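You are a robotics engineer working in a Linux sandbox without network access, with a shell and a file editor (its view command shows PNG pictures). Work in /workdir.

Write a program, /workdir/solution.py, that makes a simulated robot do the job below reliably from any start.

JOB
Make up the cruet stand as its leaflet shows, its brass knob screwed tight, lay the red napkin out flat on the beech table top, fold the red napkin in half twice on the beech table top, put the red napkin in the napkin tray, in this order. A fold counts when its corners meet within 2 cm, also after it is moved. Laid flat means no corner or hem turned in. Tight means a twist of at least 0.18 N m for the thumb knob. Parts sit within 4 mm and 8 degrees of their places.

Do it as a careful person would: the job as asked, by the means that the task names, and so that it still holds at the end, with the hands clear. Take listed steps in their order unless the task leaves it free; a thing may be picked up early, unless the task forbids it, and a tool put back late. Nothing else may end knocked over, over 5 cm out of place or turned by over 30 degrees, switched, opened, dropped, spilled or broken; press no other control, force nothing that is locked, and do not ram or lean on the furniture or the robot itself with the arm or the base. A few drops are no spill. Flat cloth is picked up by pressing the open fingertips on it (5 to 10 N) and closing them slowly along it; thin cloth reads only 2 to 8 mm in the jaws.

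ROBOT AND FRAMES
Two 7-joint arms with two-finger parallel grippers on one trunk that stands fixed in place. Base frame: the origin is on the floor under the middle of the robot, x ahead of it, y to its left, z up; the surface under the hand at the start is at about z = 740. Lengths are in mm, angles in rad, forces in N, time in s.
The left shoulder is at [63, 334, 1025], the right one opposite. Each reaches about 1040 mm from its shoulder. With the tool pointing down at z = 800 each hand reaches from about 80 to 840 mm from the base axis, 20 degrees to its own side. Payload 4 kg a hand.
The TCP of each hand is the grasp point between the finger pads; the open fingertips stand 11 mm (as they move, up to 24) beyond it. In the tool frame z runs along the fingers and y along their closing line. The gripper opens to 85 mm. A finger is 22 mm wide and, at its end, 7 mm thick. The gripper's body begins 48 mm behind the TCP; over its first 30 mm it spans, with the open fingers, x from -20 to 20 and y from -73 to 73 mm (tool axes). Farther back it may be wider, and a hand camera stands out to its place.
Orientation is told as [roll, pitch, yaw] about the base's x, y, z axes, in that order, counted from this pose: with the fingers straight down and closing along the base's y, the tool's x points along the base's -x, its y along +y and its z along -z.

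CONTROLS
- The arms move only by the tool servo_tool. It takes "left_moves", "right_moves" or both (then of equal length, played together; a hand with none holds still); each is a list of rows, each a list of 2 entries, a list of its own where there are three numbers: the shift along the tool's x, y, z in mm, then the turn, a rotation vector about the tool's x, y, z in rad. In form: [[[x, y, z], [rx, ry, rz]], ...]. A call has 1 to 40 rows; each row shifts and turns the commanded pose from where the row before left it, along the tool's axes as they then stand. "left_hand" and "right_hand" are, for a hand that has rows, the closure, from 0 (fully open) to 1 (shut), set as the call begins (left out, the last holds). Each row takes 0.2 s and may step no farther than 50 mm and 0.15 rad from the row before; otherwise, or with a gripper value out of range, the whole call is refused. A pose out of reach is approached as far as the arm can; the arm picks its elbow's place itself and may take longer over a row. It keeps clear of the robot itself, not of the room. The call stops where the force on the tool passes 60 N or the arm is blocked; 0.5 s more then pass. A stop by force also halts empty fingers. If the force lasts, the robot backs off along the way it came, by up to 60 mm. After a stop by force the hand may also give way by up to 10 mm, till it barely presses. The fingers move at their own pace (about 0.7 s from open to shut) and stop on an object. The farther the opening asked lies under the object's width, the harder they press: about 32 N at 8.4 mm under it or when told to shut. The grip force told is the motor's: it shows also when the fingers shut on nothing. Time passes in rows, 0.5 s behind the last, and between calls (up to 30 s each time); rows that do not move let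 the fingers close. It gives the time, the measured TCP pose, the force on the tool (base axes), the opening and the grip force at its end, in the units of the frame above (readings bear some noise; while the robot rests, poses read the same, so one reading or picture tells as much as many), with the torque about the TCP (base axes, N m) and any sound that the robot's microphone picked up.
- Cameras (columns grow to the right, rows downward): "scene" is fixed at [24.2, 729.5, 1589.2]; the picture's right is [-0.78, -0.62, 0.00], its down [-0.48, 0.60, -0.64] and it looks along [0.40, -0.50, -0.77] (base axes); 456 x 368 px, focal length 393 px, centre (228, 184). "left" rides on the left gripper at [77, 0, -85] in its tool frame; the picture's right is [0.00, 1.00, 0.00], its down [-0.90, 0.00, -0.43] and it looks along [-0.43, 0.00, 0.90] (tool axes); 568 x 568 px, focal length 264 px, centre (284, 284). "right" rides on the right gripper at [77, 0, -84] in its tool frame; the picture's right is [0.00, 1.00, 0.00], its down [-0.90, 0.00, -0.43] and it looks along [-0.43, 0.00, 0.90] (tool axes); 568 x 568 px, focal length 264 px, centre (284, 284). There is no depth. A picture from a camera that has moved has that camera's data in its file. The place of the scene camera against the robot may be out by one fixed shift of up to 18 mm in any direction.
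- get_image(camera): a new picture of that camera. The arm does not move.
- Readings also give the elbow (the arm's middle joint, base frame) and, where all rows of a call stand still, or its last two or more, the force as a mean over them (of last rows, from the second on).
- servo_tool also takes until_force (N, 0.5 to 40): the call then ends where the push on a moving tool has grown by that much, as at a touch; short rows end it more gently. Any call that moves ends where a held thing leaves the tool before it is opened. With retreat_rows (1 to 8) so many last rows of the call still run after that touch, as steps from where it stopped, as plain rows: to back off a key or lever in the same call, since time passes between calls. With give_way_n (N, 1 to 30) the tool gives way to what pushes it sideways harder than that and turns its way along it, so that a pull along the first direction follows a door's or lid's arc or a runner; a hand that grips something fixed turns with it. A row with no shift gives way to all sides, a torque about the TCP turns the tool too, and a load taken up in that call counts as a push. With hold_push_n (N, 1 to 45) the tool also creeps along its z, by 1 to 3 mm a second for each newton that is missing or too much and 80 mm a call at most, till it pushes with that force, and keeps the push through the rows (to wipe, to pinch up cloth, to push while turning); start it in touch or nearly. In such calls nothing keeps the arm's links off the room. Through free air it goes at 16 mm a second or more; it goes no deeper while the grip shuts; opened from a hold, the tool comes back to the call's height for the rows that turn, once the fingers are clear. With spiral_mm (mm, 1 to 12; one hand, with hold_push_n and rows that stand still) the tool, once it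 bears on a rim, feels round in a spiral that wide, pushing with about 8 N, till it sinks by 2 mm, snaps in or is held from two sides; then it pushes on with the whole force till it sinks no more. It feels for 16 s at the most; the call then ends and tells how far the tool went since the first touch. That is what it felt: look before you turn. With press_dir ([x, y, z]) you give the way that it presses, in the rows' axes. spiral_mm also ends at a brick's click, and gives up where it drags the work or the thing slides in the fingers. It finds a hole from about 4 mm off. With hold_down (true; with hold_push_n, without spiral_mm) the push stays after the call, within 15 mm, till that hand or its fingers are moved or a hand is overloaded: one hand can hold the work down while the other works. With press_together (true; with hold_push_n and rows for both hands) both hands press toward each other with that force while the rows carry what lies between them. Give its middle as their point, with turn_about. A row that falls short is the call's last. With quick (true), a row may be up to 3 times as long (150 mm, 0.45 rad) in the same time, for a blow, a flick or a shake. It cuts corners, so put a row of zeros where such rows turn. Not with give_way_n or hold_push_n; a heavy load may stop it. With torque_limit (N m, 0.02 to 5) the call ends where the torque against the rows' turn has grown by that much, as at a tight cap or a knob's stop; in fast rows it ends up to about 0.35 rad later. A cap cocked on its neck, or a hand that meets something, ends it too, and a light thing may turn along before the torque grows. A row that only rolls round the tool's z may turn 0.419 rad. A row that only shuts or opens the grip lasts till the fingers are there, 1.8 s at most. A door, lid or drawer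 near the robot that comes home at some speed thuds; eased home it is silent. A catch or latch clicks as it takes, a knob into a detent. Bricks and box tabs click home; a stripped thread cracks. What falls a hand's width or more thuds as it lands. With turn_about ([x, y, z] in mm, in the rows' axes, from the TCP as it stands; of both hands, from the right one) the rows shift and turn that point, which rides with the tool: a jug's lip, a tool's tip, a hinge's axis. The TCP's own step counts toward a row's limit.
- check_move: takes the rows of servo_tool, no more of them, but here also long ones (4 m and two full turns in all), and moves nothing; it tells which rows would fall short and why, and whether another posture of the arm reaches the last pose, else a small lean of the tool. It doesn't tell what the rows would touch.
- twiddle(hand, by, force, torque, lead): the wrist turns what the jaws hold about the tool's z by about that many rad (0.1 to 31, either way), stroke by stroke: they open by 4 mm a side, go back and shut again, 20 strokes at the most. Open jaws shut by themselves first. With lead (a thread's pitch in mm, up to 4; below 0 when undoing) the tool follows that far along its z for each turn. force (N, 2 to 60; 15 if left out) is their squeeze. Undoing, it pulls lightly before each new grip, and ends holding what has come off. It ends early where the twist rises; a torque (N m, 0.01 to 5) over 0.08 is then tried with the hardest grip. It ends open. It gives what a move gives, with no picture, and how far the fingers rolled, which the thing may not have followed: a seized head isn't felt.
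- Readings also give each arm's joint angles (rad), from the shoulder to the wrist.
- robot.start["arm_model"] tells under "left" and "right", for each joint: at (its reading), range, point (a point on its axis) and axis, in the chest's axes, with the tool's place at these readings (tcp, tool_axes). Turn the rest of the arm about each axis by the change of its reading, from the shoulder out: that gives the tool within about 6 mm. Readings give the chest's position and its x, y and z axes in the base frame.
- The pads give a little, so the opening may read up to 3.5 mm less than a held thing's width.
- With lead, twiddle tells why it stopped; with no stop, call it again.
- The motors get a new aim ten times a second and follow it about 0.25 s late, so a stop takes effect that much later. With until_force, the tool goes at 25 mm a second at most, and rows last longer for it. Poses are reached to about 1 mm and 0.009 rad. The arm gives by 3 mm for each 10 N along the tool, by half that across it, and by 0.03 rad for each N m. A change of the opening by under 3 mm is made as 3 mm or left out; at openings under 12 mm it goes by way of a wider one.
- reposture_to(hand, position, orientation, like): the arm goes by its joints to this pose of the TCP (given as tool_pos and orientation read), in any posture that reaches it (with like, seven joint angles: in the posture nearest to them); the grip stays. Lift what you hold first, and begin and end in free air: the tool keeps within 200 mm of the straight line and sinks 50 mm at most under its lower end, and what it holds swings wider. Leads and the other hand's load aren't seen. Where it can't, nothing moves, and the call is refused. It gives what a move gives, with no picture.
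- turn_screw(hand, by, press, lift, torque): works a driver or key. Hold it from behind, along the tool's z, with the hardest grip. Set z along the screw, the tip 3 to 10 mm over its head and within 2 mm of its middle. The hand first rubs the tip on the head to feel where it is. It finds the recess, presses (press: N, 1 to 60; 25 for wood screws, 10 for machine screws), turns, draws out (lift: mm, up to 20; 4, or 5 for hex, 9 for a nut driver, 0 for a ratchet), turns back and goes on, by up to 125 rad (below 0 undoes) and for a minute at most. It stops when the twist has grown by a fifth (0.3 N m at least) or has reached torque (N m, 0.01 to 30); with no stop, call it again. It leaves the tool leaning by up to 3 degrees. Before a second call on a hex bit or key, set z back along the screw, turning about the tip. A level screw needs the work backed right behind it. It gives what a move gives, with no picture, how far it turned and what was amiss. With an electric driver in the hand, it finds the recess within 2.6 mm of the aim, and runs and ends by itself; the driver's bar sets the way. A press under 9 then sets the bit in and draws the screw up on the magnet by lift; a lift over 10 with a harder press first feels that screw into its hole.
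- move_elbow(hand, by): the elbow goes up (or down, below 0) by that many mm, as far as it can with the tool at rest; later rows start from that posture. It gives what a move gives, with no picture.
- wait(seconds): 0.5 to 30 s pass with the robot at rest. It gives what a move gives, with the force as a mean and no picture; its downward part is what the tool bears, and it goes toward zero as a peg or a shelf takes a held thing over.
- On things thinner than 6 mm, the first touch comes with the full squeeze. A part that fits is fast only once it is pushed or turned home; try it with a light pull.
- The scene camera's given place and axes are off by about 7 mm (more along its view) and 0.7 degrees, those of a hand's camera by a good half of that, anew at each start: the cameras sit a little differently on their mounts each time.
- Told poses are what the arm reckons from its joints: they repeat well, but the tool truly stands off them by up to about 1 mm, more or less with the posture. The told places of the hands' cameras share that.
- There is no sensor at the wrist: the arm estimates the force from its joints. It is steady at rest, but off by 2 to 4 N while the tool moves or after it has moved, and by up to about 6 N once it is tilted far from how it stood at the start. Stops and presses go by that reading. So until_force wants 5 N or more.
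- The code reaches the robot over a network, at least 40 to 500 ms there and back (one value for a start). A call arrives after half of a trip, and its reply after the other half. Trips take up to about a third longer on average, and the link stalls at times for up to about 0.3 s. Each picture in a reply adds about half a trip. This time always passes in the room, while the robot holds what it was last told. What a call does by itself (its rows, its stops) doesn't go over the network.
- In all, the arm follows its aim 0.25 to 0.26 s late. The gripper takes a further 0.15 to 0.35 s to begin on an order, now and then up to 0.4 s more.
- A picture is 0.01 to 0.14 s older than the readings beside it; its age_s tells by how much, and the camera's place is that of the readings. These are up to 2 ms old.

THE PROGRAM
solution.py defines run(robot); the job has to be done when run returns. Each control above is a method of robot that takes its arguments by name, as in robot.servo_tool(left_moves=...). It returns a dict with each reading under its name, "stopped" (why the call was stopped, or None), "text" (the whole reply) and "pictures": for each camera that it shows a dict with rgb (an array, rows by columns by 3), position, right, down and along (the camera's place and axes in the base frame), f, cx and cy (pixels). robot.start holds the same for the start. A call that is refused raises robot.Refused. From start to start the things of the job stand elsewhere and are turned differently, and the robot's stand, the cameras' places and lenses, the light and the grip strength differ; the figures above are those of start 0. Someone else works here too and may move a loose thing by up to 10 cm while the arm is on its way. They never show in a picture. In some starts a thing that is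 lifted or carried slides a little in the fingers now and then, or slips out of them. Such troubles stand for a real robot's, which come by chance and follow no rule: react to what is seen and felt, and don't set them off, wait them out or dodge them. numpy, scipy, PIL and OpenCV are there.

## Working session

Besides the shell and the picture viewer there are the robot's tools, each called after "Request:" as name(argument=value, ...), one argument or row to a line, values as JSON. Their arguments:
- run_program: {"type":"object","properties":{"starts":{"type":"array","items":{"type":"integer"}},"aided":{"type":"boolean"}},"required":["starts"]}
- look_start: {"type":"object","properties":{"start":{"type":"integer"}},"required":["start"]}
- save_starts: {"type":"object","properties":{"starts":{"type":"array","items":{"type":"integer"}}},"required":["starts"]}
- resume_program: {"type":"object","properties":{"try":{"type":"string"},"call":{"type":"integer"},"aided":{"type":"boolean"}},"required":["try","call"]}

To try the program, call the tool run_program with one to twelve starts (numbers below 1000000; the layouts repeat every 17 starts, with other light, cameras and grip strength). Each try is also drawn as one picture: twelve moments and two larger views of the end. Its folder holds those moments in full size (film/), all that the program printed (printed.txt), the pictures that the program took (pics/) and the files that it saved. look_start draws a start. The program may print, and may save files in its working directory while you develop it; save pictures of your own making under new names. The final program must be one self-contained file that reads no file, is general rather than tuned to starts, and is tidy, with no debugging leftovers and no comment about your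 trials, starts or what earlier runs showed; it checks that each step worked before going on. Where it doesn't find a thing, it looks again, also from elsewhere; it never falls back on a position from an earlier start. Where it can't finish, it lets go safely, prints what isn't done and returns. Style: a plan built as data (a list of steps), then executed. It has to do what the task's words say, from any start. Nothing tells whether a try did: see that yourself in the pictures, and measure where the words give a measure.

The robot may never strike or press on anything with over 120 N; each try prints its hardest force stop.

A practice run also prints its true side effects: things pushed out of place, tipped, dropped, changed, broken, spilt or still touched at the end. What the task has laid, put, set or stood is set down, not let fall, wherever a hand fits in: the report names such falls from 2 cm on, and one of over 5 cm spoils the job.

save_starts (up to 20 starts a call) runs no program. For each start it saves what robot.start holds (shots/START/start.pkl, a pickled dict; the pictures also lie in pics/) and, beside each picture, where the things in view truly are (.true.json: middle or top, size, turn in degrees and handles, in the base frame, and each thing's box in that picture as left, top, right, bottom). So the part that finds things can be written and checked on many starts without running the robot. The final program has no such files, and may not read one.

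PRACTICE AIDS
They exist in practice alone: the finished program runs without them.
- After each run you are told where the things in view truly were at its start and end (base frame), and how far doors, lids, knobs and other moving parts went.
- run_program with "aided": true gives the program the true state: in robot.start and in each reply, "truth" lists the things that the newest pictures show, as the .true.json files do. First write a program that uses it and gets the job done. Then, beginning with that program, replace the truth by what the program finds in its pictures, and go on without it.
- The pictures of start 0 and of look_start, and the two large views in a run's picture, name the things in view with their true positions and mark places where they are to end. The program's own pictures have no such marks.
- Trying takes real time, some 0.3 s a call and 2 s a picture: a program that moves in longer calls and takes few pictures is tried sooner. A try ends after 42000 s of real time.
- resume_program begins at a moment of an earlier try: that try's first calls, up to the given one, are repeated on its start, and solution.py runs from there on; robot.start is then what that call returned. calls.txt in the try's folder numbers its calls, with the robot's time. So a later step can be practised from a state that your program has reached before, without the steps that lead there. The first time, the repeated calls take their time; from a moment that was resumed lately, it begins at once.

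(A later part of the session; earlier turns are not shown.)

```bash
cd /workdir; cat src/g_hands.py src/f_cloth.py
```

```text
# ---------------------------------------------------------------- handling cloth

SIDES = {"left": 1, "right": -1}
AHEAD, LEFTWARD = np.eye(3)[:2]


def tips_at(point, axes, opening=0.0):
    """The pose that puts the fingertips at a point."""
    return np.asarray(point, float) - axes[:, 2] * tip_reach(opening), axes


def stance(anchors, outward, axes, inner, outer, height=0.0, tilt=0.0):
    """Poses and opening that put the pads so far outward of {hand: anchor}, the outer finger raised by a tilt."""
    opening, lean = outer - inner, turn(across(outward) * -tilt)
    offset = outward * (inner + opening / 2 * np.cos(tilt)) + UP * (height + (opening / 2 + 7) * abs(np.sin(tilt)))
    return {h: tips_at(point + offset, lean @ axes[h], opening) for h, point in anchors.items()}, opening


def crosswise(points, way):
    """The direction from the right hand's point to the left one's, and the one square to it that is nearest to `way`."""
    line = unit(at(points["left"] - points["right"], 0))
    return line, across(line) * np.sign(across(line) @ way)


def facing(line):
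    """Tool axes that close along a line from right to left, with the camera ahead."""
    return down(bearing(line) + np.pi / 2)


def clamp_way(edge, way):
    """Poses and openings for taking an edge that juts over the table's: leaned far along `way`, the camera on the table's side."""
    axes = down(bearing(way) + np.pi / 2 * np.sign(way[1]), 0.92 + 0.05 * way[1], bearing(-way))
    edge, closing, stances = edge + TAB * min(way[0], 0) * AHEAD, axes[:, 1] * np.sign(axes[2, 1]), []
    for inward, height, opening in ((-30, 35, 72), (-30, -42, 72), (22, -42, 72), (22, -18, 38), (23, -4, 16), (TAB, 5, 0)):
        shy = max(5 + way[0] * (90 - inward), 0) * (opening > 20)
        stances.append((tips_at(edge - inward * way - shy * AHEAD + height * UP + opening / 2 * closing, axes, opening), opening))
    return stances


JUT, TAB = 26.0, 24.0  # how far a corner is slid over the table's edge, and how deep it is taken between the pads


class ClothHands:
    """The ways in which the fingers take, carry and let go of cloth."""

    def __init__(self, place):
        self.place, self.body = place, place.body
        self.holding, self.idle_forces = (), {hand: [0.0] for hand in HANDS}

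    def tips(self, hand):
        position, axes = self.body.pose(hand)
        return position + axes[:, 2] * tip_reach(self.body.width(hand))

    def reaching(self, hand, point, axes, opening=0.0):
        """The pose with the fingertips at a point, leaned as far as it takes to reach there."""
        axes = self.body.leaning(hand, tips_at(point, axes, opening)[0], axes, 0.985)
        return tips_at(point, axes, opening)

    def level_axes(self, hand, point, closing):
        """Tool axes that close along a level direction, leaned about it as far as it takes to reach a point."""
        arm = self.body.arms[hand]
        outward = across(closing) * np.sign(across(closing) @ (point - arm.shoulder))
        leaned = [down(bearing(outward), lean) for lean in np.arange(0, 0.8, 0.04)]
        return next((axes for axes in leaned if arm.stretch(*tips_at(point + 50 * UP, axes)) < 0.98), leaned[-1])

    def empty(self, hands):
        return [hand for hand in hands if self.body.width(hand) < 0.2]

    def check_hold(self):
        for hand in self.empty(self.holding):
            raise Failed(f"the napkin is not in the {hand} hand")

    def lead(self, points, axes, step=20.0, **options):
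        """Move the shut fingertips of one hand or both straight to {hand: point}, keeping hold of the cloth."""
        poses = {h: self.reaching(h, p, axes[h]) for h, p in points.items()}
        for _ in range(2):
            touched = self.body.move(poses, step, **options)
            self.check_hold()
            if touched or not self.body.now["stopped"]:
                break
        return touched

    def cramped(self, hand, position, axes):
        """Whether the wrist would be nearer to the shoulder than the elbow allows."""
        return self.body.arms[hand].stretch(position, axes) < 0.365

    def tipped(self, points, axes):
        """These axes for {hand: point} close by the robot, the wrists tipped forward as far as the elbows need."""
        for lean in np.arange(0, 0.5, 0.04):
            tipped = {hand: turn(LEFTWARD * lean) @ axes[hand] for hand in points}
            if not any(self.cramped(hand, *tips_at(point - 12 * AHEAD, tipped[hand])) for hand, point in points.items()):
                break
        return tipped

    def lead_close(self, points, axes):
        self.lead(points, self.tipped(points, axes))

    def carry(self, middle, line, span, height, step=20.0, **options):
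        """Bring both hands onto a line, so high above the table."""
        points = {hand: at(middle + sign * span / 2 * line, TABLE + height) for hand, sign in SIDES.items()}
        return self.lead(points, dict.fromkeys(HANDS, facing(line)), step, **options)

    def tauten(self, middle, height, widest):
        """Draw the hands apart till the cloth between them is straight, and tell their distance."""
        span = 0.0
        for _ in range(3):
            touched = self.carry(middle, LEFTWARD, widest, height, 10, until_force=5)
            before, span = span, apart(*map(self.tips, HANDS))
            if not touched or span - before < 15:
                break
        DEV(self, f"taut{span:.0f}", 2)
        return span - 8

    def hover(self, poses, opening):
        """Bring the hands, from their own sides, over some poses, and tell what they see from there."""
        middle = np.mean([p for p, _ in poses.values()], 0)
        for hand, (position, axes) in sorted(poses.items(), reverse=True):
            self.place.travel(hand, at(position + 50 * unit(position - middle), CLEAR), axes, opening=opening)
        self.assume({h: self.reaching(h, at(p, TABLE + 70), r) for h, (p, r) in poses.items()}, opening)
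        return {hand: self.place.look(hand) for hand in poses}

    def descend(self, poses, opening):
        self.assume(poses, opening, 30)
        for hand, pose in poses.items():
            self.body.settle(hand, *pose, 1.0)
            self.idle_forces[hand].append(self.body.force(hand)[2])

    def reading(self, hands, force):
        """What these hands read when they truly press with a force."""
        return float(force + np.clip(np.mean([np.median(self.idle_forces[hand][-5:]) for hand in hands]) - 0.5, 0, 5))

    def assume(self, poses, opening, step=45.0):
        self.body.move(poses, step, opening=dict.fromkeys(poses, opening))

    def bear(self, stances, force):
        """Press down on the cloth in the first stance, and keep pressing while the fingers go through the others."""
        body = self.body
        for (last, _), (poses, opening) in zip([stances[0], *stances], stances):
            rows = 7 if poses is last else 3
            body.play({h: [(at(p, body.aim[h][0][2] + min(p[2] - last[h][0][2], 0)), r)] * rows for h, (p, r) in poses.items()},
                      dict.fromkeys(poses, opening), hold_push_n=self.reading(poses, force))
            body.aim.update({hand: body.pose(hand) for hand in poses})
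            DEV(self, f"w{opening:.0f}", 3)

    def squeeze(self, hands, **options):
        """Fingers that met thin cloth may rest on it lightly: ease them and shut again till they press."""
        body = self.body
        for _ in range(3):
            light = {h: body.width(h) + 2.5 for h in hands if body.now[h + "_grip_force"] < 16 and not self.empty([h])}
            for openings in (light, dict.fromkeys(light, 0)) if light else ():
                body.play({hand: [body.aim[hand]] for hand in light}, openings, **options)

    def pinch(self, cloth, points, closing, axes, opening=48, thickest=np.inf):
        """Gather the cloth at {hand: point} between the fingertips.

        A hand that misses tries again farther in, and one that gets too many layers farther out."""
        poses, _ = stance({h: p + 8 * UP for h, p in points.items()}, closing, axes, -opening / 2, opening / 2)
        views, width = self.hover(poses, opening), self.body.width
        poses = {h: (p + cloth.shift_in(views[h], p), r) for h, (p, r) in poses.items()}
        self.descend(poses, opening)
        self.holding = tuple(points)
        for force, most in ((6.5, thickest), (8, thickest), (9, np.inf), (10, np.inf)):
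            self.bear([(poses, opening), (poses, 0)], force)
            self.squeeze(poses)
            thick = [hand for hand in poses if 3.2 < width(hand) <= most]
            if thick:
                self.rise(thick, 16)
            poses = {h: (p + (7 if width(h) < 0.6 else -7) * unit(at(cloth.middle - p, 0)), r)
                     for h, (p, r) in poses.items() if not 0.6 <= width(h) <= most}
            if not poses:
                return
            log(">>   missed", *((h, width(h)) for h in poses))
            self.rise(poses, 14)
            self.assume({h: (p + 6 * UP, r) for h, (p, r) in poses.items()}, opening)
            self.assume(poses, opening)
        raise Failed("the fingers do not get hold of the napkin")

    def set_down(self, middle, way, span, beyond=(0, 0, 0, 0, 0)):
        """Land two pinched corners, coming from so far beyond and moving inward, so that their tips trail out."""
        line = across(way) * np.sign(across(way)[1])
        for along, height, wider in zip(beyond, (27, 18, 9, 4, 4), (4, -14, -30, -26, 0)):
            self.carry(middle + along * way, line, span + wider, height, 8)
        DEV(self, "laid", 2)
        self.unpinch(line)

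    def unpinch(self, line):
        """Press both pinches on the table and open them outward, which draws their ridges flat."""
        poses, self.holding = dict(self.body.aim), ()
        self.bear([({h: (p + SIDES[h] * opening / 2 * line, r) for h, (p, r) in poses.items()}, opening)
                   for opening in (0, 18, 36, 52)], 6)
        DEV(self, "unpinched", 2)
        self.rise(poses)

    def slide(self, hand, point, goal, yaws):
        """Press the open fingertips on the folded cloth, and slide and turn it with all its layers."""
        ends = [at(end, TABLE + 9) for end in (point, goal)]
        upright = self.tipped({hand: min(ends, key=lambda end: apart(end, self.body.arms[hand].shoulder))}, {hand: down(np.pi)})[hand]
        start, end = (tips_at(tips, turn(UP * yaw) @ upright, 64) for tips, yaw in zip(ends, yaws))
        self.place.travel(hand, *start, opening=64)
        self.descend({hand: start}, 64)
        self.bear([({hand: start}, 64)], 7)
        self.body.go(hand, at(end[0], self.body.aim[hand][0][2]), end[1], step=10, swing=0.05, hold_push_n=self.reading([hand], 7))
        self.rise([hand])

    def rise(self, hands, by=70):
        self.body.move({h: self.reaching(h, self.tips(h) + by * UP, self.body.aim[h][1], self.body.width(h)) for h in hands})

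    def clamping(self, hand, edge, cloud, least_yaw):
        """The direction to lean to and the stances for a clamp for which the arm has room, if there is one."""
        for yaw in np.arange(0.2, least_yaw, -0.05):
            way = heading(SIDES[hand] * (np.pi / 2 + yaw))
            stances = clamp_way(edge, way)
            if not any(self.cramped(hand, *pose) for pose, _ in stances) \
                    and all(clearance(*pose, opening, cloud) > 1 for pose, opening in stances[1:3]):
                return way, stances
        return None

    def clamp(self, hand, edge, cloud):
        """Take a corner that juts over the table's edge by its faces: one finger lifts it from below, the other comes down on it."""
        body, clamping = self.body, self.clamping(hand, edge, cloud, -0.3)
        if clamping is None:
            raise Failed("the arm has no room to take the corner")
        way, stances = clamping
        position, axes = stances[0][0]
        log(">>   way", way.round(2), axes[2, 2].round(2))
        self.assume({hand: (at(position, 1000), axes)}, 72)
        for index, (pose, opening) in enumerate(stances):
            self.assume({hand: pose}, opening, 10 if index else 30)
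            if not index:
                body.call("move_elbow", hand=hand, by=200)
                log(">>   elbow", body.now[hand + "_elbow"], body.joints(hand))
            DEV(self, f"c{opening}", 2)
        self.holding = hand,
        self.squeeze([hand])
        self.check_hold()
        return way

    def clasp(self, cloth, hand, edge, outward, axes):
        """Take the folded cloth beside its spine: one finger pins it while the other pushes its edge up to that one."""
        view = self.hover(*stance({hand: edge}, outward, {hand: axes}, -31, 8))[hand]
        pins = {hand: at(edge + cloth.shift_in(view, edge) - 31 * outward, TABLE + 10)}
        stances = [stance(pins, outward, {hand: axes}, 0, w, tilt=-2 / (w + 7)) for w in (39, 31, 23, 16)]
        self.descend(*stances[0])
        self.bear(stances, 7)
        position, axes = self.body.aim[hand]
        self.bear([({hand: (position - 5 * outward, axes)}, 0)], 4)
        self.holding += hand,
        self.squeeze([hand])
        self.check_hold()
        DEV(self, "clasped")

    def release(self, hand, ahead, sweep=0):
        """Open the fingers without pushing on the cloth behind or under them, sweep its end ahead, and rise."""
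        self.holding, axes = tuple(other for other in self.holding if other != hand), self.body.aim[hand][1]
        point = self.tips(hand) + 14 * ahead + 18 * abs(axes[2, 1]) * UP
        for by in sorted({0, sweep}):
            self.assume({hand: self.reaching(hand, point + by * (ahead - 0.4 * UP), axes, 36)}, 36, 7)
        DEV(self, "released" + hand, 2)
        self.rise([hand], 70)

    def part(self):
        """Raise both hands off the cloth and draw each to its own side."""
        body = self.body
        here = {hand: body.aim[hand][0] for hand in HANDS}
        if apart(*here.values()) < 330:
            away = unit(at(here["left"] - here["right"], 0))
            inward = AHEAD * max(self.place.table.front + 170 - max(point[0] for point in here.values()), 0)
            for rise, spread in ((CLEAR + 20, 20 * away), (CLEAR + 60, 40 * away + [0, 110, 0])):
                goals = {h: at(here[h] + s * spread + inward, max(here[h][2], rise)) for h, s in SIDES.items()}
                body.move({h: (p, body.leaning(h, p, facing(-body.aim[h][1][:, 1]), 0.985)) for h, p in goals.items()})


# ---------------------------------------------------------------- seeing the napkin

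SIDE, CELL, LYING = 318.0, 19.7, TABLE + 1
Peak = collections.namedtuple("Peak", "point inward likeness")


def across(way):
    """The level direction to the left of another."""
    return np.cross(UP, unit(at(way, 0)))


def disc(radius):
    return cv2.getStructuringElement(cv2.MORPH_ELLIPSE, (2 * radius + 1,) * 2)


class Cloth:
    """The napkin as some views show it: mapped from straight above, a millimetre to a cell."""

    def __init__(self, views, middle, half=330, level=LYING, least=2500):
        self.views, self.level = views, level
        self.origin = at(middle, level) - [half, half, 0]
        self.plane = self.origin + mesh(np.arange(2 * half), np.arange(2 * half), 0)
        red = (mean_tint(views, "red", self.plane) > 0).astype(np.uint8)
        labels, count = ndimage.label(cv2.morphologyEx(red, cv2.MORPH_CLOSE, disc(9)))
        sizes = np.bincount(labels.ravel(), minlength=2)[1:]
        if sizes.max() < least:
            raise Failed("the napkin was not found")
        self.mask = ndimage.binary_fill_holes(labels == sizes.argmax() + 1)
        self.area, self.middle = float(self.mask.sum()), self.plane[self.mask].mean(0)
        border = max(cv2.findContours(self.mask.astype(np.uint8), cv2.RETR_EXTERNAL, cv2.CHAIN_APPROX_NONE)[0], key=len)
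        self.outline = self.plane[border[:, 0, 1], border[:, 0, 0]]

    def covers(self, points):
        return pick(self.mask.astype(np.float32), (points - self.origin)[..., 1::-1]) > 0.5

    def is_whole(self):
        """Whether the views reach beyond the outline all round."""
        beyond = self.outline + 12 * np.array([unit(way) for way in self.outline - self.middle])
        return np.mean(sum(view.sees(beyond) for view in self.views) < 0.5) < 0.02

    def shift_in(self, view, near):
        """How far off a later, closer view has the cloth around a point."""
        points = at(near, self.level) + mesh(*[np.arange(-70, 71, 2)] * 2, 0).reshape(-1, 3)
        points = points[np.all([view.sees(points + 7 * way) > 0.9 for way in ring(4)], 0)]
        seen = Cloth([view], near, 110, self.level, 600).covers(points)
        shifts = mesh(*[np.arange(-9, 10)] * 2, 0).reshape(-1, 3)
        misses = [np.mean(seen != self.covers(points - shift)) + 0.0012 * np.linalg.norm(shift) for shift in shifts]
        if min(misses) > 0.5 * seen.mean():
            raise Failed("the napkin is no longer where it was")
        return shifts[np.argmin(misses)]

    def directions(self):
        """The two directions of its edges that are nearest to ahead and to the left."""
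        angle = np.radians(cv2.minAreaRect(self.outline[:, :2].astype(np.float32))[2])
        return heading(wrap(4 * angle) / 4), heading(wrap(4 * angle) / 4 + np.pi / 2)

    def flaws(self, least):
        """The outward directions of those corners of the spread napkin that are rumpled or turned in."""
        sound, first = [peak.point for peak in self.peaks() if peak.likeness > least], bearing(sum(self.directions()))
        ways = [heading(first + quarter * np.pi / 2) for quarter in range(4)]
        return [way for way in ways if all(apart(point, self.tip(way)) > 25 for point in sound)]

    def paleness(self, points):
        """From 0 on the red ground to 1 on a stripe."""
        seen = sum(view.sees(points) for view in self.views)
        redness = sum(pick(view.colours()[..., 1], view.project(points)) * view.sees(points) for view in self.views)
        return np.clip((0.65 - redness / np.maximum(seen, 1e-3)) / 0.5, 0, 1) * (seen > 0.9) * self.covers(points)

    def on_stripe(self, point, way, reach=24):
        """The nearest point on a stripe that runs about along `way` near a point."""
        offsets = np.arange(-reach, reach + 0.1, 0.5)
        patch = at(point, self.level) + offsets[:, None, None] * across(way) + np.arange(-9, 10)[:, None] * unit(at(way, 0))
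        profile = ndimage.gaussian_filter1d(np.median(self.paleness(patch), 1), 5)
        if np.ptp(profile) < 0.2:
            raise Failed("the napkin's middle stripe cannot be made out")
        return at(point, self.level) + offsets[profile.argmax()] * across(way)

    def edge(self, point, way):
        """Where the cloth ends, going from a point on it along `way`."""
        line = at(point, self.level) + np.outer(np.arange(0, 400, 0.5), unit(at(way, 0)))
        return line[np.argmin(self.covers(line))]

    def tip(self, way):
        """The point of the outline that lies farthest along a direction."""
        return self.outline[np.argmax(self.outline @ way)]

    def corner(self, first, second):
        """Where the two edges meet that face these directions; a curled tip does not count."""
        tip, normals, levels = self.tip(first + second), [], []
        for facing, other in ((first, second), (second, first)):
            lines = tip - np.arange(14, 62, 2)[:, None, None] * other - np.arange(-25, 25, 0.5)[:, None] * facing
            covered = self.covers(lines)
            rim = lines[np.arange(len(lines)), covered.argmax(1)]
            rim = rim[covered.any(1) & ~covered[:, 0] & (sum(view.sees(rim + 4 * facing) for view in self.views) > 0.9)]
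            if len(rim) < 10:
                return tip
            slope, level = np.polyfit(rim @ other, rim @ facing, 1)
            normals.append((facing - slope * other)[:2])
            levels.append(level)
        return at(np.linalg.solve(normals, levels), self.level)

    def peaks(self):
        """The jutting points of the outline, each with its likeness to a flat, pointed corner of the napkin."""
        line = ndimage.gaussian_filter1d(self.outline, 2, axis=0, mode="wrap")
        before, after = np.roll(line, 30, 0) - line, np.roll(line, -30, 0) - line
        sharpness = (before * after).sum(1) / np.linalg.norm(before, axis=1) / np.linalg.norm(after, axis=1)
        sharpness[~self.covers(line + (before + after) / 3)] = -1
        peaks = []
        for index in np.flatnonzero((sharpness == ndimage.maximum_filter1d(sharpness, 50, mode="wrap")) & (sharpness > -0.8)):
            ways = [unit(line[(index + 56 * sign) % len(line)] - line[(index + 12 * sign) % len(line)]) for sign in (1, -1)]
            steps = np.arange(6, 74, 2.0)
            patch = line[index] + steps[:, None, None] * ways[0] + steps[:, None] * ways[1]
            pale, likeness = self.paleness(patch), 0.0
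            for first, second in itertools.product(np.arange(30, 46, 2), repeat=2):
                stripes = np.add.outer(np.abs(steps - first) < 3, np.abs(steps - second) < 3)
                likeness = max(likeness, np.corrcoef(stripes.ravel(), pale.ravel() + 1e-6 * stripes.ravel())[0, 1])
            likeness *= self.covers(patch).mean() ** 2 * np.clip(2.5 - 3 * abs(ways[0] @ ways[1]), 0, 1)
            inward, around = unit(before[index] + after[index]), mesh(*[np.arange(-32, 33)] * 2, 0)
            depths = around[self.covers(line[index] + around)] @ unit(ways[0] + ways[1])
            likeness *= np.interp(np.sum(depths < depths.min() + 10), [190, 240], [1, 0.6])
            peaks.append(Peak(line[index], inward, likeness))
        return peaks

    def top_corner(self, first, second):
        """The top layer's corner that faces two directions, reckoned from the nearest crossing of its stripes."""
        steps = np.arange(0, 115)
        patch = self.corner(first, second) - steps[:, None, None] * first - steps[:, None] * second
        pale = self.paleness(patch)
        arms = np.min([np.roll(ndimage.gaussian_filter(pale, np.roll([5, 2], axis)), shift, axis)
                       for axis in (0, 1) for shift in (-11, 11)], 0) - 0.0015 * np.add.outer(steps, steps)
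        if arms[20:95, 20:95].max() < 0.1:
            raise Failed("the top layer's corner does not lie flat")
        point = patch[20:95, 20:95].reshape(-1, 3)[arms[20:95, 20:95].argmax()]
        for way in (first, second):
            point = (self.on_stripe(point + 13 * way, way, 9) + self.on_stripe(point - 13 * way, way, 9)) / 2
        return point + 2 * CELL * sum(unit(self.on_stripe(point + 22 * way, way, 12) - self.on_stripe(point - 14 * way, way, 12))
                                      for way in (first, second))
```

```bash
cd /workdir; cat src/y_plan.py src/z_dev.py; cat mk.sh fin.py exp/dv2.py exp/loop.py exp/o0.py exp/e1.py
```

```text
# ---------------------------------------------------------------- the plan

Step = collections.namedtuple("Step", "name action let_go back", defaults=[0])
TRIES = 5


def make_plan(cruet, napkin):
    """The steps in their order, each with its way to free the hands and how many steps to go back after a failure."""
    def fitting(shape):
        return functools.partial(cruet.fit, shape)

    def checking(length, width):
        return functools.partial(napkin.check_shape, length, width)

    return [Step("find the cruet stand and its parts", cruet.survey, cruet.let_go),
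            Step("put the post over the rod", fitting(POST), cruet.let_go),
            Step("start the knob on the thread", cruet.start_knob, cruet.let_go),
            Step("screw the knob down", cruet.tighten_knob, cruet.let_go),
            Step("bring the wells within reach", cruet.bring_stand_in_reach, cruet.let_go),
            *(Step(f"put the {shape.name} in its well", fitting(shape), cruet.let_go) for shape in BOTTLES),
            Step("make room on the beech top", cruet.clear_stand_away, cruet.let_go),
            Step("make sure the knob is tight", cruet.tighten_knob, cruet.let_go),
            Step("check the cruet stand", cruet.check, cruet.let_go),
            Step("find the tray and the basket", napkin.survey, napkin.let_go),
            Step("lay the napkin out flat", napkin.lay_flat, napkin.let_go),
            Step("fold the napkin in half", napkin.fold_once, napkin.let_go, back=1),
            Step("check the first fold", checking(SIDE, HALF), napkin.let_go, back=2),
            Step("fold the napkin in half again", napkin.fold_twice, napkin.let_go, back=1),
            Step("check the second fold", checking(HALF, HALF), napkin.let_go, back=4),
            Step("put the napkin in the tray", napkin.stow, napkin.let_go, back=1),
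            Step("check the napkin in the tray", napkin.check_tray, napkin.let_go, back=6)]


def carry_out(step):
    """Do a step and tell whether it worked; if it did not, the hands are freed."""
    try:
        log("== STEP", step.name, _n[0])
        step.action()
        return True
    except Failed as trouble:
        print(f"Trouble with '{step.name}': {trouble}")
        log("!! FAILED", step.name, _n[0], trouble)
    try:
        step.let_go()
    except Failed as trouble:
        print(f"Trouble while letting go: {trouble}")
        log("!! LETGO", trouble)
    return False


def execute(plan, index=0):
    failures = collections.Counter()
    while index < len(plan):
        step = plan[index]
        if carry_out(step):
            index += 1
            continue
        failures[step.name] += 1
        if failures[step.name] >= TRIES:
            print("Not done:", "; ".join(left.name for left in plan[index:]))
            return
        index -= step.back
    print("All steps are done.")


def run(robot):
    place = Workplace(robot)
    cruet = Cruet(place)
    execute(make_plan(cruet, Napkin(place, cruet)))

# ---- development aids
import time as _time, json as _json, pickle as _pickle, os as _os
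_call=Body.call
_n=[0]
def log(*a):
    with open('log.txt','a') as f: _print(*a,file=f)
import builtins as _b
_print=_b.print
def _logged(self,control,**a):
    t=_time.time(); r=_call(self,control,**a); _n[0]+=1
    hs=[h for h in HANDS if h+'_moves' in a or a.get('hand')==h]
    if control=='get_image':
        if SAVE_PICS:
            c=dict(r['pictures'][a['camera']]); c['png']=cv2.imencode('.jpg',c.pop('rgb'),[cv2.IMWRITE_JPEG_QUALITY,93,cv2.IMWRITE_JPEG_SAMPLING_FACTOR,cv2.IMWRITE_JPEG_SAMPLING_FACTOR_444])[1]
            with open('data.pkl','ab') as f: _pickle.dump(dict(n=_n[0],cam=a['camera'],pic=c,truth=r.get('truth'),tag=TAG[0],now={k:v for k,v in self.now.items() if k.startswith(('left_','right_'))}),f)
        n=[t for t in (r.get('truth') or []) if t['name']=='red napkin']
        if DEV_LOG: log(f'#{_n[0]}   pic',a['camera'],*([n[0].get('own_corners'),n[0].get('lies_open')] if n else []))
        return r
    extra={k:str(v)[:150] for k,v in r.items() if not k.startswith(('left_','right_','chest','left joints','right joints','stopped')) and k not in('text','truth','pictures','time_s')}
    if DEV_LOG and 'time_s' in r: log(f"#{_n[0]} {r['time_s']} {control[:5]}",*[f"{h[0].upper()}{len(a.get(h+'_moves',[]))} {np.round(r[h+'_tool_pos'],1).tolist()} {np.round(r[h+'_orientation'],2).tolist()} q{np.round(r[h+'_joint angles'][3:],1).tolist()} F{np.round(r[h+'_wrist_force']).astype(int).tolist()} w{r[h+'_grip_width']} g{r[h+'_grip_force']}" for h in hs],(r['stopped'] or '')[:75],f'[{_time.time()-t:.0f}s]',extra or '')
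    return r
DEV_LOG=True
SAVE_PICS=True
TAG=['']
Body.call=_logged
_init=Body.__init__
def _init2(self,robot):
    if 'arm_model' not in robot.start:
        robot.start['arm_model']=_pickle.load(open('/workdir/shots/0/start.pkl','rb'))['arm_model']
    if 'left_tool_pos' not in robot.start: robot.start.update(robot.wait(seconds=0.5))
    _init(self,robot)
Body.__init__=_init2
def thing(b,name):
    for t in b.now.get('truth') or []:
        if t['name']==name and 'centre' in t: return t
def pic(b,c): return b.call('get_image',camera=c)['pictures'][c]
def DEV(*a): pass
#!/bin/bash
cd /workdir; (cat src/[a-y]_*.py src/z_dev.py; echo "S=${S:-0}"; cat "$@") > solution.py; python3 -m py_compile solution.py
"""final build: strip the development hooks"""
import glob,re,ast
src=''.join(open(f).read() for f in sorted(glob.glob('/workdir/src/[a-y]_*.py')))
out=[l for l in src.split('\n') if not re.match(r'\s*(DEV|log)\(',l)]
s='\n'.join(out); assert 'DEV' not in s and '_n[' not in s and not re.search(r'(?<![.\w])log\(',s)
tree=ast.parse(s); open('/workdir/solution.py','w').write(s)
names=[n.name for n in ast.walk(tree) if isinstance(n,(ast.FunctionDef,ast.ClassDef))]+[t.id for n in tree.body if isinstance(n,ast.Assign) for x in n.targets for t in ast.walk(x) if isinstance(t,ast.Name)]
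print('unused:',[n for n in names if len(re.findall(r'\b'+n+r'\b',s))<2 and n not in('run','__init__')])
for f in ast.walk(tree):
    if isinstance(f,ast.FunctionDef):
        st={n.id for n in ast.walk(f) if isinstance(n,ast.Name) and isinstance(n.ctx,ast.Store)}|{a.arg for a in f.args.args}; ld={n.id for n in ast.walk(f) if isinstance(n,ast.Name) and isinstance(n.ctx,ast.Load)}
        if st-ld-{'_','self'}: print('unused in',f.name,st-ld-{'_','self'})
import builtins
known=set(dir(builtins))|{n.id for n in ast.walk(tree) if isinstance(n,ast.Name) and isinstance(n.ctx,ast.Store)}|set(names)|{a.arg for a in ast.walk(tree) if isinstance(a,ast.arg)}|{a.asname or a.name for a in ast.walk(tree) if isinstance(a,ast.alias)}|{h.name for h in ast.walk(tree) if isinstance(h,ast.ExceptHandler)}
print('undefined:',{n.id for n in ast.walk(tree) if isinstance(n,ast.Name)}-known,'lines',len(out),'widest',max(map(len,out)))
# dev hooks for the integrated program
VERB=[1]
KN2={}
def nap(b):
    t=thing(b,'red napkin')
    if t: KN2['n']=t
    return KN2.get('n')
def corners(b): return np.array(nap(b)['own_corners'])
_s=[0]
def save(im,name):
    _s[0]+=1; cv2.imwrite(f's{_s[0]:02d}_{name}.png',im[:,:,::-1])
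def snap(b,name,cam='scene',c=(520,60)):
    p=pic(b,cam); im=p['rgb']
    if cam=='scene':
        v=at(c,830)-p['position']; u=int(p['cx']+p['f']*(v@p['right'])/(v@p['along'])); w=int(p['cy']+p['f']*(v@p['down'])/(v@p['along']))
        im=cv2.resize(cv2.copyMakeBorder(im,130,130,130,130,0)[w:w+260,u:u+260],(520,520),interpolation=cv2.INTER_CUBIC)
    save(im,name)
_vinit=View.__init__
def _v2(self,picture,*a): _vinit(self,picture,*a); self.rgb=np.ascontiguousarray(picture['rgb'])
View.__init__=_v2
def spread(C): return int(max(np.linalg.norm(p-q) for p in C for q in C))
def brief(C):
    I=lambda v:np.round(v).astype(int).tolist()
    if spread(C)<75:
        o=np.argsort(C[:,2]); H=C*[1,1,0]
        return 'order',''.join(map(str,o)),I(C[o[0]]),I(C[o[1:]]-C[o[0]]),'SPREAD',spread(C),spread(H)
    for a,b,c,d in ((0,1,3,2),(0,3,1,2)):
        if max(np.linalg.norm(C[a]-C[b]),np.linalg.norm(C[c]-C[d]))<75:
            out=[]
            for i,j in sorted(((a,b),(c,d)),key=lambda p:-C[p[0]][1]):
                if C[i][2]>C[j][2]: i,j=j,i
                out+=[f'{i}{j}',I(C[i]),I(C[j]-C[i])]
            return out
    return (I(C),)
def shot(nk,cl,name,marks=(),half=260,c=None):
    b=nk.body; c=nk.spot+[30,0,0] if c is None else c; g=(np.arange(400)-199.5)*half/200
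    P=mesh(c[0]-g,c[1]-g,cl.level); im=np.zeros((400,400,3),np.uint8)
    for v in cl.views[::-1]:
        px=v.project(P).astype(np.float32); m=v.sees(P)>0.5
        im[m]=cv2.remap(v.rgb,px[...,0],px[...,1],cv2.INTER_CUBIC)[m]
    uv=lambda k:(int(200+(c[1]-k[1])*200/half),int(200+(c[0]-k[0])*200/half))
    C=corners(b); pk=cl.peaks()
    for i,k in enumerate(C): cv2.circle(im,uv(k),2,(0,255,255),-1); cv2.putText(im,str(i),(uv(k)[0]+4,uv(k)[1]-4),0,.45,(0,255,255),1)
    for k in marks: cv2.drawMarker(im,uv(k),(0,255,0),cv2.MARKER_CROSS,12,2)
    for p in pk: cv2.putText(im,f'{p.likeness*10:.0f}',uv(p.point-18*p.inward),0,.5,(255,255,255),2)
    cv2.putText(im,f"{_os.path.basename(_os.getcwd())[-8:]} #{_n[0]} {nap(b)['lies_open']} a{cl.area/SIDE**2:.2f}",(4,392),0,.55,(0,255,0),2)
    save(im,name); log(f'>> {name} call',_n[0],'t',b.now['time_s'],'open',nap(b)['lies_open'],'area',round(cl.area/SIDE**2,3),*brief(C))
def keep(nk):
    w,c=nk.place,nk.cruet
    _pickle.dump(dict(eyes={h:(e.mount,e.beech) for h,e in w.eyes.items()},table=dict(w.table.__dict__),stand=(c.stand.middle,c.stand.angle,c.stand.tints),board=c.board,
       boxes=[(x.middle,x.angle) for x in (nk.tray,nk.basket)],spot=nk.spot),open('state.pkl','wb'))
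DEVCAMS={}
def DEV(o,tag,level=1,cloth=None,points=None):
    if cloth is not None:
        keep(o); return shot(o,cloth,tag,list((points or {}).values()),*((130,cloth.middle) if cloth.area<0.33*SIDE**2 and tag!='look' else ()))
    if not hasattr(o,'body'): return log('>>  ',tag)
    b=o.body
    if level>VERB[0] and tag not in DEVCAMS: return log('>>  ',tag) if level<3 else None
    for h in DEVCAMS.get(tag,''): snap(b,tag+h,{'l':'left','r':'right','s':'scene'}[h])
    if not DEVCAMS.get(tag): pic(b,'scene')
    C=corners(b); hs=getattr(o,'hands',o)
    log(f'>>   {tag:8s} #{_n[0]}',*brief(C),'tips',[(hs.tips(h).round().astype(int).tolist(),b.width(h)) for h in HANDS])
def resumed(robot,run):
    import glob
    w=Workplace(robot); st=_pickle.load(open(glob.glob(f'/workdir/runs/{run}*/state.pkl')[0],'rb'))
    for h,(m,be) in st['eyes'].items(): w.eyes[h].mount,w.eyes[h].beech=m,be
    w.table=Table.__new__(Table); w.table.__dict__.update(st['table'])
    c=Cruet(w); c.stand=Stand(*st['stand']); c.board=st['board']; c.fitted=list(SHAPES)
    nk=Napkin(w,c); w.body.heeds_losses=False
    if 'boxes' in st: nk.tray,nk.basket=[Box(k,*a) for k,a in zip((TRAY,BASKET),st['boxes'])]; nk.spot=st['spot']
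    return nk,w.body
def oblique(nk,name,p,frm,h='right',dist=150,lean=0.8):
    """view of point p from the side `frm` (bearing)"""
    b=nk.body; R=down(frm,-lean); cam=at(p+dist*heading(frm),TABLE+135); pos=cam-R@np.array([77,0,-85.])
    nk.place.travel(h,pos,down(frm),opening=85); b.go(h,at(pos,pos[2]+30),R); v=nk.place.look(h); u=v.project(at(p,748)).astype(int)
    im=cv2.copyMakeBorder(v.rgb,100,100,100,100,0)[u[1]+20:u[1]+180,u[0]+20:u[0]+180]; save(cv2.resize(im,(400,400),interpolation=cv2.INTER_CUBIC),name)
    b.go(h,at(pos,900),down(frm))
VERB[0]=2
DEVCAMS.update(clasped='r',landed='l'); _D=DEV
def DEV(o,tag,*a):
    if tag not in('c72','c38','c16','goal','pulled','drag','releasedright','releasedleft','over0.5','over0.06','over0.18','over0.33','over0.7','open'): _D(o,tag,*a)
T0=_time.time(); CAP=48*60
_lg=Body.call
def _capped(self,control,**a):
    if _time.time()-T0>CAP: log('!! TIME CAP'); raise SystemExit
    return _lg(self,control,**a)
Body.call=_capped
TRIES=3
def pairs(C):
    return min(max(np.linalg.norm(C[a]-C[b]),np.linalg.norm(C[c]-C[d])) for a,b,c,d in ((0,1,3,2),(0,3,1,2)))
def attempt(nk,name,f):
    def g():
        try: f()
        except (Failed,SystemExit): raise
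        except Exception:
            import traceback; log('!! EXC',traceback.format_exc()); raise Failed('exception')
    ok=carry_out(Step(name,g,nk.let_go)); log(f'>> == {name}: {ok} call {_n[0]} real {(_time.time()-T0)/60:.0f} min'); return ok
def packet_views(nk,tag,h):
    s=SIDES[h]; cl=nk.cloth; a,l=cl.directions(); c=cl.corner(s*l,-a); TAG[0]=tag; R=down(np.pi); b=nk.body
    try:
        nk.place.park('left' if h=='right' else 'right')
        for k,off in enumerate(([-10,0,0],[-10,s*110,0])):
            p=at(c+off,806); R=nk.hands.tipped({h:p},{h:down(np.pi)})[h]
            if not k: nk.place.travel(h,at(p,CLEAR),R,opening=85)
            b.go(h,*nk.hands.reaching(h,p,R,85)); nk.place.look(h)
        nk.hands.rise([h],110)
    except Failed as e: log('!! views',e)
    TAG[0]=''
def rounds(nk):
    b=nk.body
    while True:
        if not attempt(nk,'flat',nk.lay_flat):
            if corners(b)[:,2].max()<500: return
            continue
        if not attempt(nk,'fold1',nk.fold_once): continue
        for _ in range(2):
            attempt(nk,'check1',lambda:nk.check_shape(SIDE,HALF)); g=pairs(corners(b)); log('>> RESULT1',round(g))
            if not _: [packet_views(nk,'strip',h) for h in HANDS[::-1]]
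            ok=g<=24 and spread(corners(b))>200 and attempt(nk,'fold2',nk.fold_twice)
            if ok or g>24: break
        if not ok: continue
        attempt(nk,'check2',lambda:nk.check_shape(HALF,HALF)); g=spread(corners(b)); log('>> RESULT2',g); packet_views(nk,'packet','right')
        if g>30: continue
        nk.place.park('left')
        if not attempt(nk,'stow',nk.stow): continue
        attempt(nk,'check3',lambda:(nk.check_tray(),packet_views(nk,'tray_top','right'))); log('>> RESULT3',spread(corners(b)))
        nk.place.withdraw('right')
def run(robot):
    place=Workplace(robot); cruet=Cruet(place); nk=Napkin(place,cruet); plan=make_plan(cruet,nk)
    execute(plan[:[s.name for s in plan].index('lay the napkin out flat')]); log(f'>> == cruet done {len(cruet.fitted)} real {(_time.time()-T0)/60:.0f} min')
    if nk.spot is not None: rounds(nk)
# common part of fold-2 experiments on run 143's strips
VERB[0]=2
ST=int(_os.getcwd().split('start')[-1]) if 'start' in _os.getcwd() else 0
def begin(robot):
    log('>> began',_time.strftime('%H:%M:%S'),_os.getcwd())
    return resumed(robot,f'143_start{ST}')
def both(b,name):
    ims=[pic(b,h)['rgb'][190:400,130:440] for h in HANDS]; save(np.ascontiguousarray(np.hstack(ims)),name)
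    log(f'>>   {name:8s} #{_n[0]}',*brief(corners(b)))
def zoom(b,name,hands=('left',)):
    ims=[cv2.resize(pic(b,h)['rgb'][250:400,209:359],(300,300),interpolation=cv2.INTER_CUBIC) for h in hands]
    save(np.clip(np.hstack(ims).astype(np.float32)**0.8*3.6,0,255).astype(np.uint8),name)
    log(f'>>   {name:8s} #{_n[0]}',*brief(corners(b)),[b.width(h) for h in HANDS])
def run(robot):
    nk,b=resumed(robot,f'169_start{ST}'); log('>> began',_time.strftime('%H:%M:%S'),nk.place.table.front); hs=nk.hands
    VERB[0]=2; DEVCAMS.clear(); DEVCAMS.update(clasped='r',landed='l',c0='l')
    cl=nk.look()
    if cl.area>0.7*SIDE**2: nk.fold_once(); nk.check_shape(SIDE,HALF)
    nk.fold_twice(); shot(nk,nk.look(),'packet',(),130,nk.cloth.middle); DEVCAMS.update(c0='r'); nk.stow(); nk.check_tray()
```

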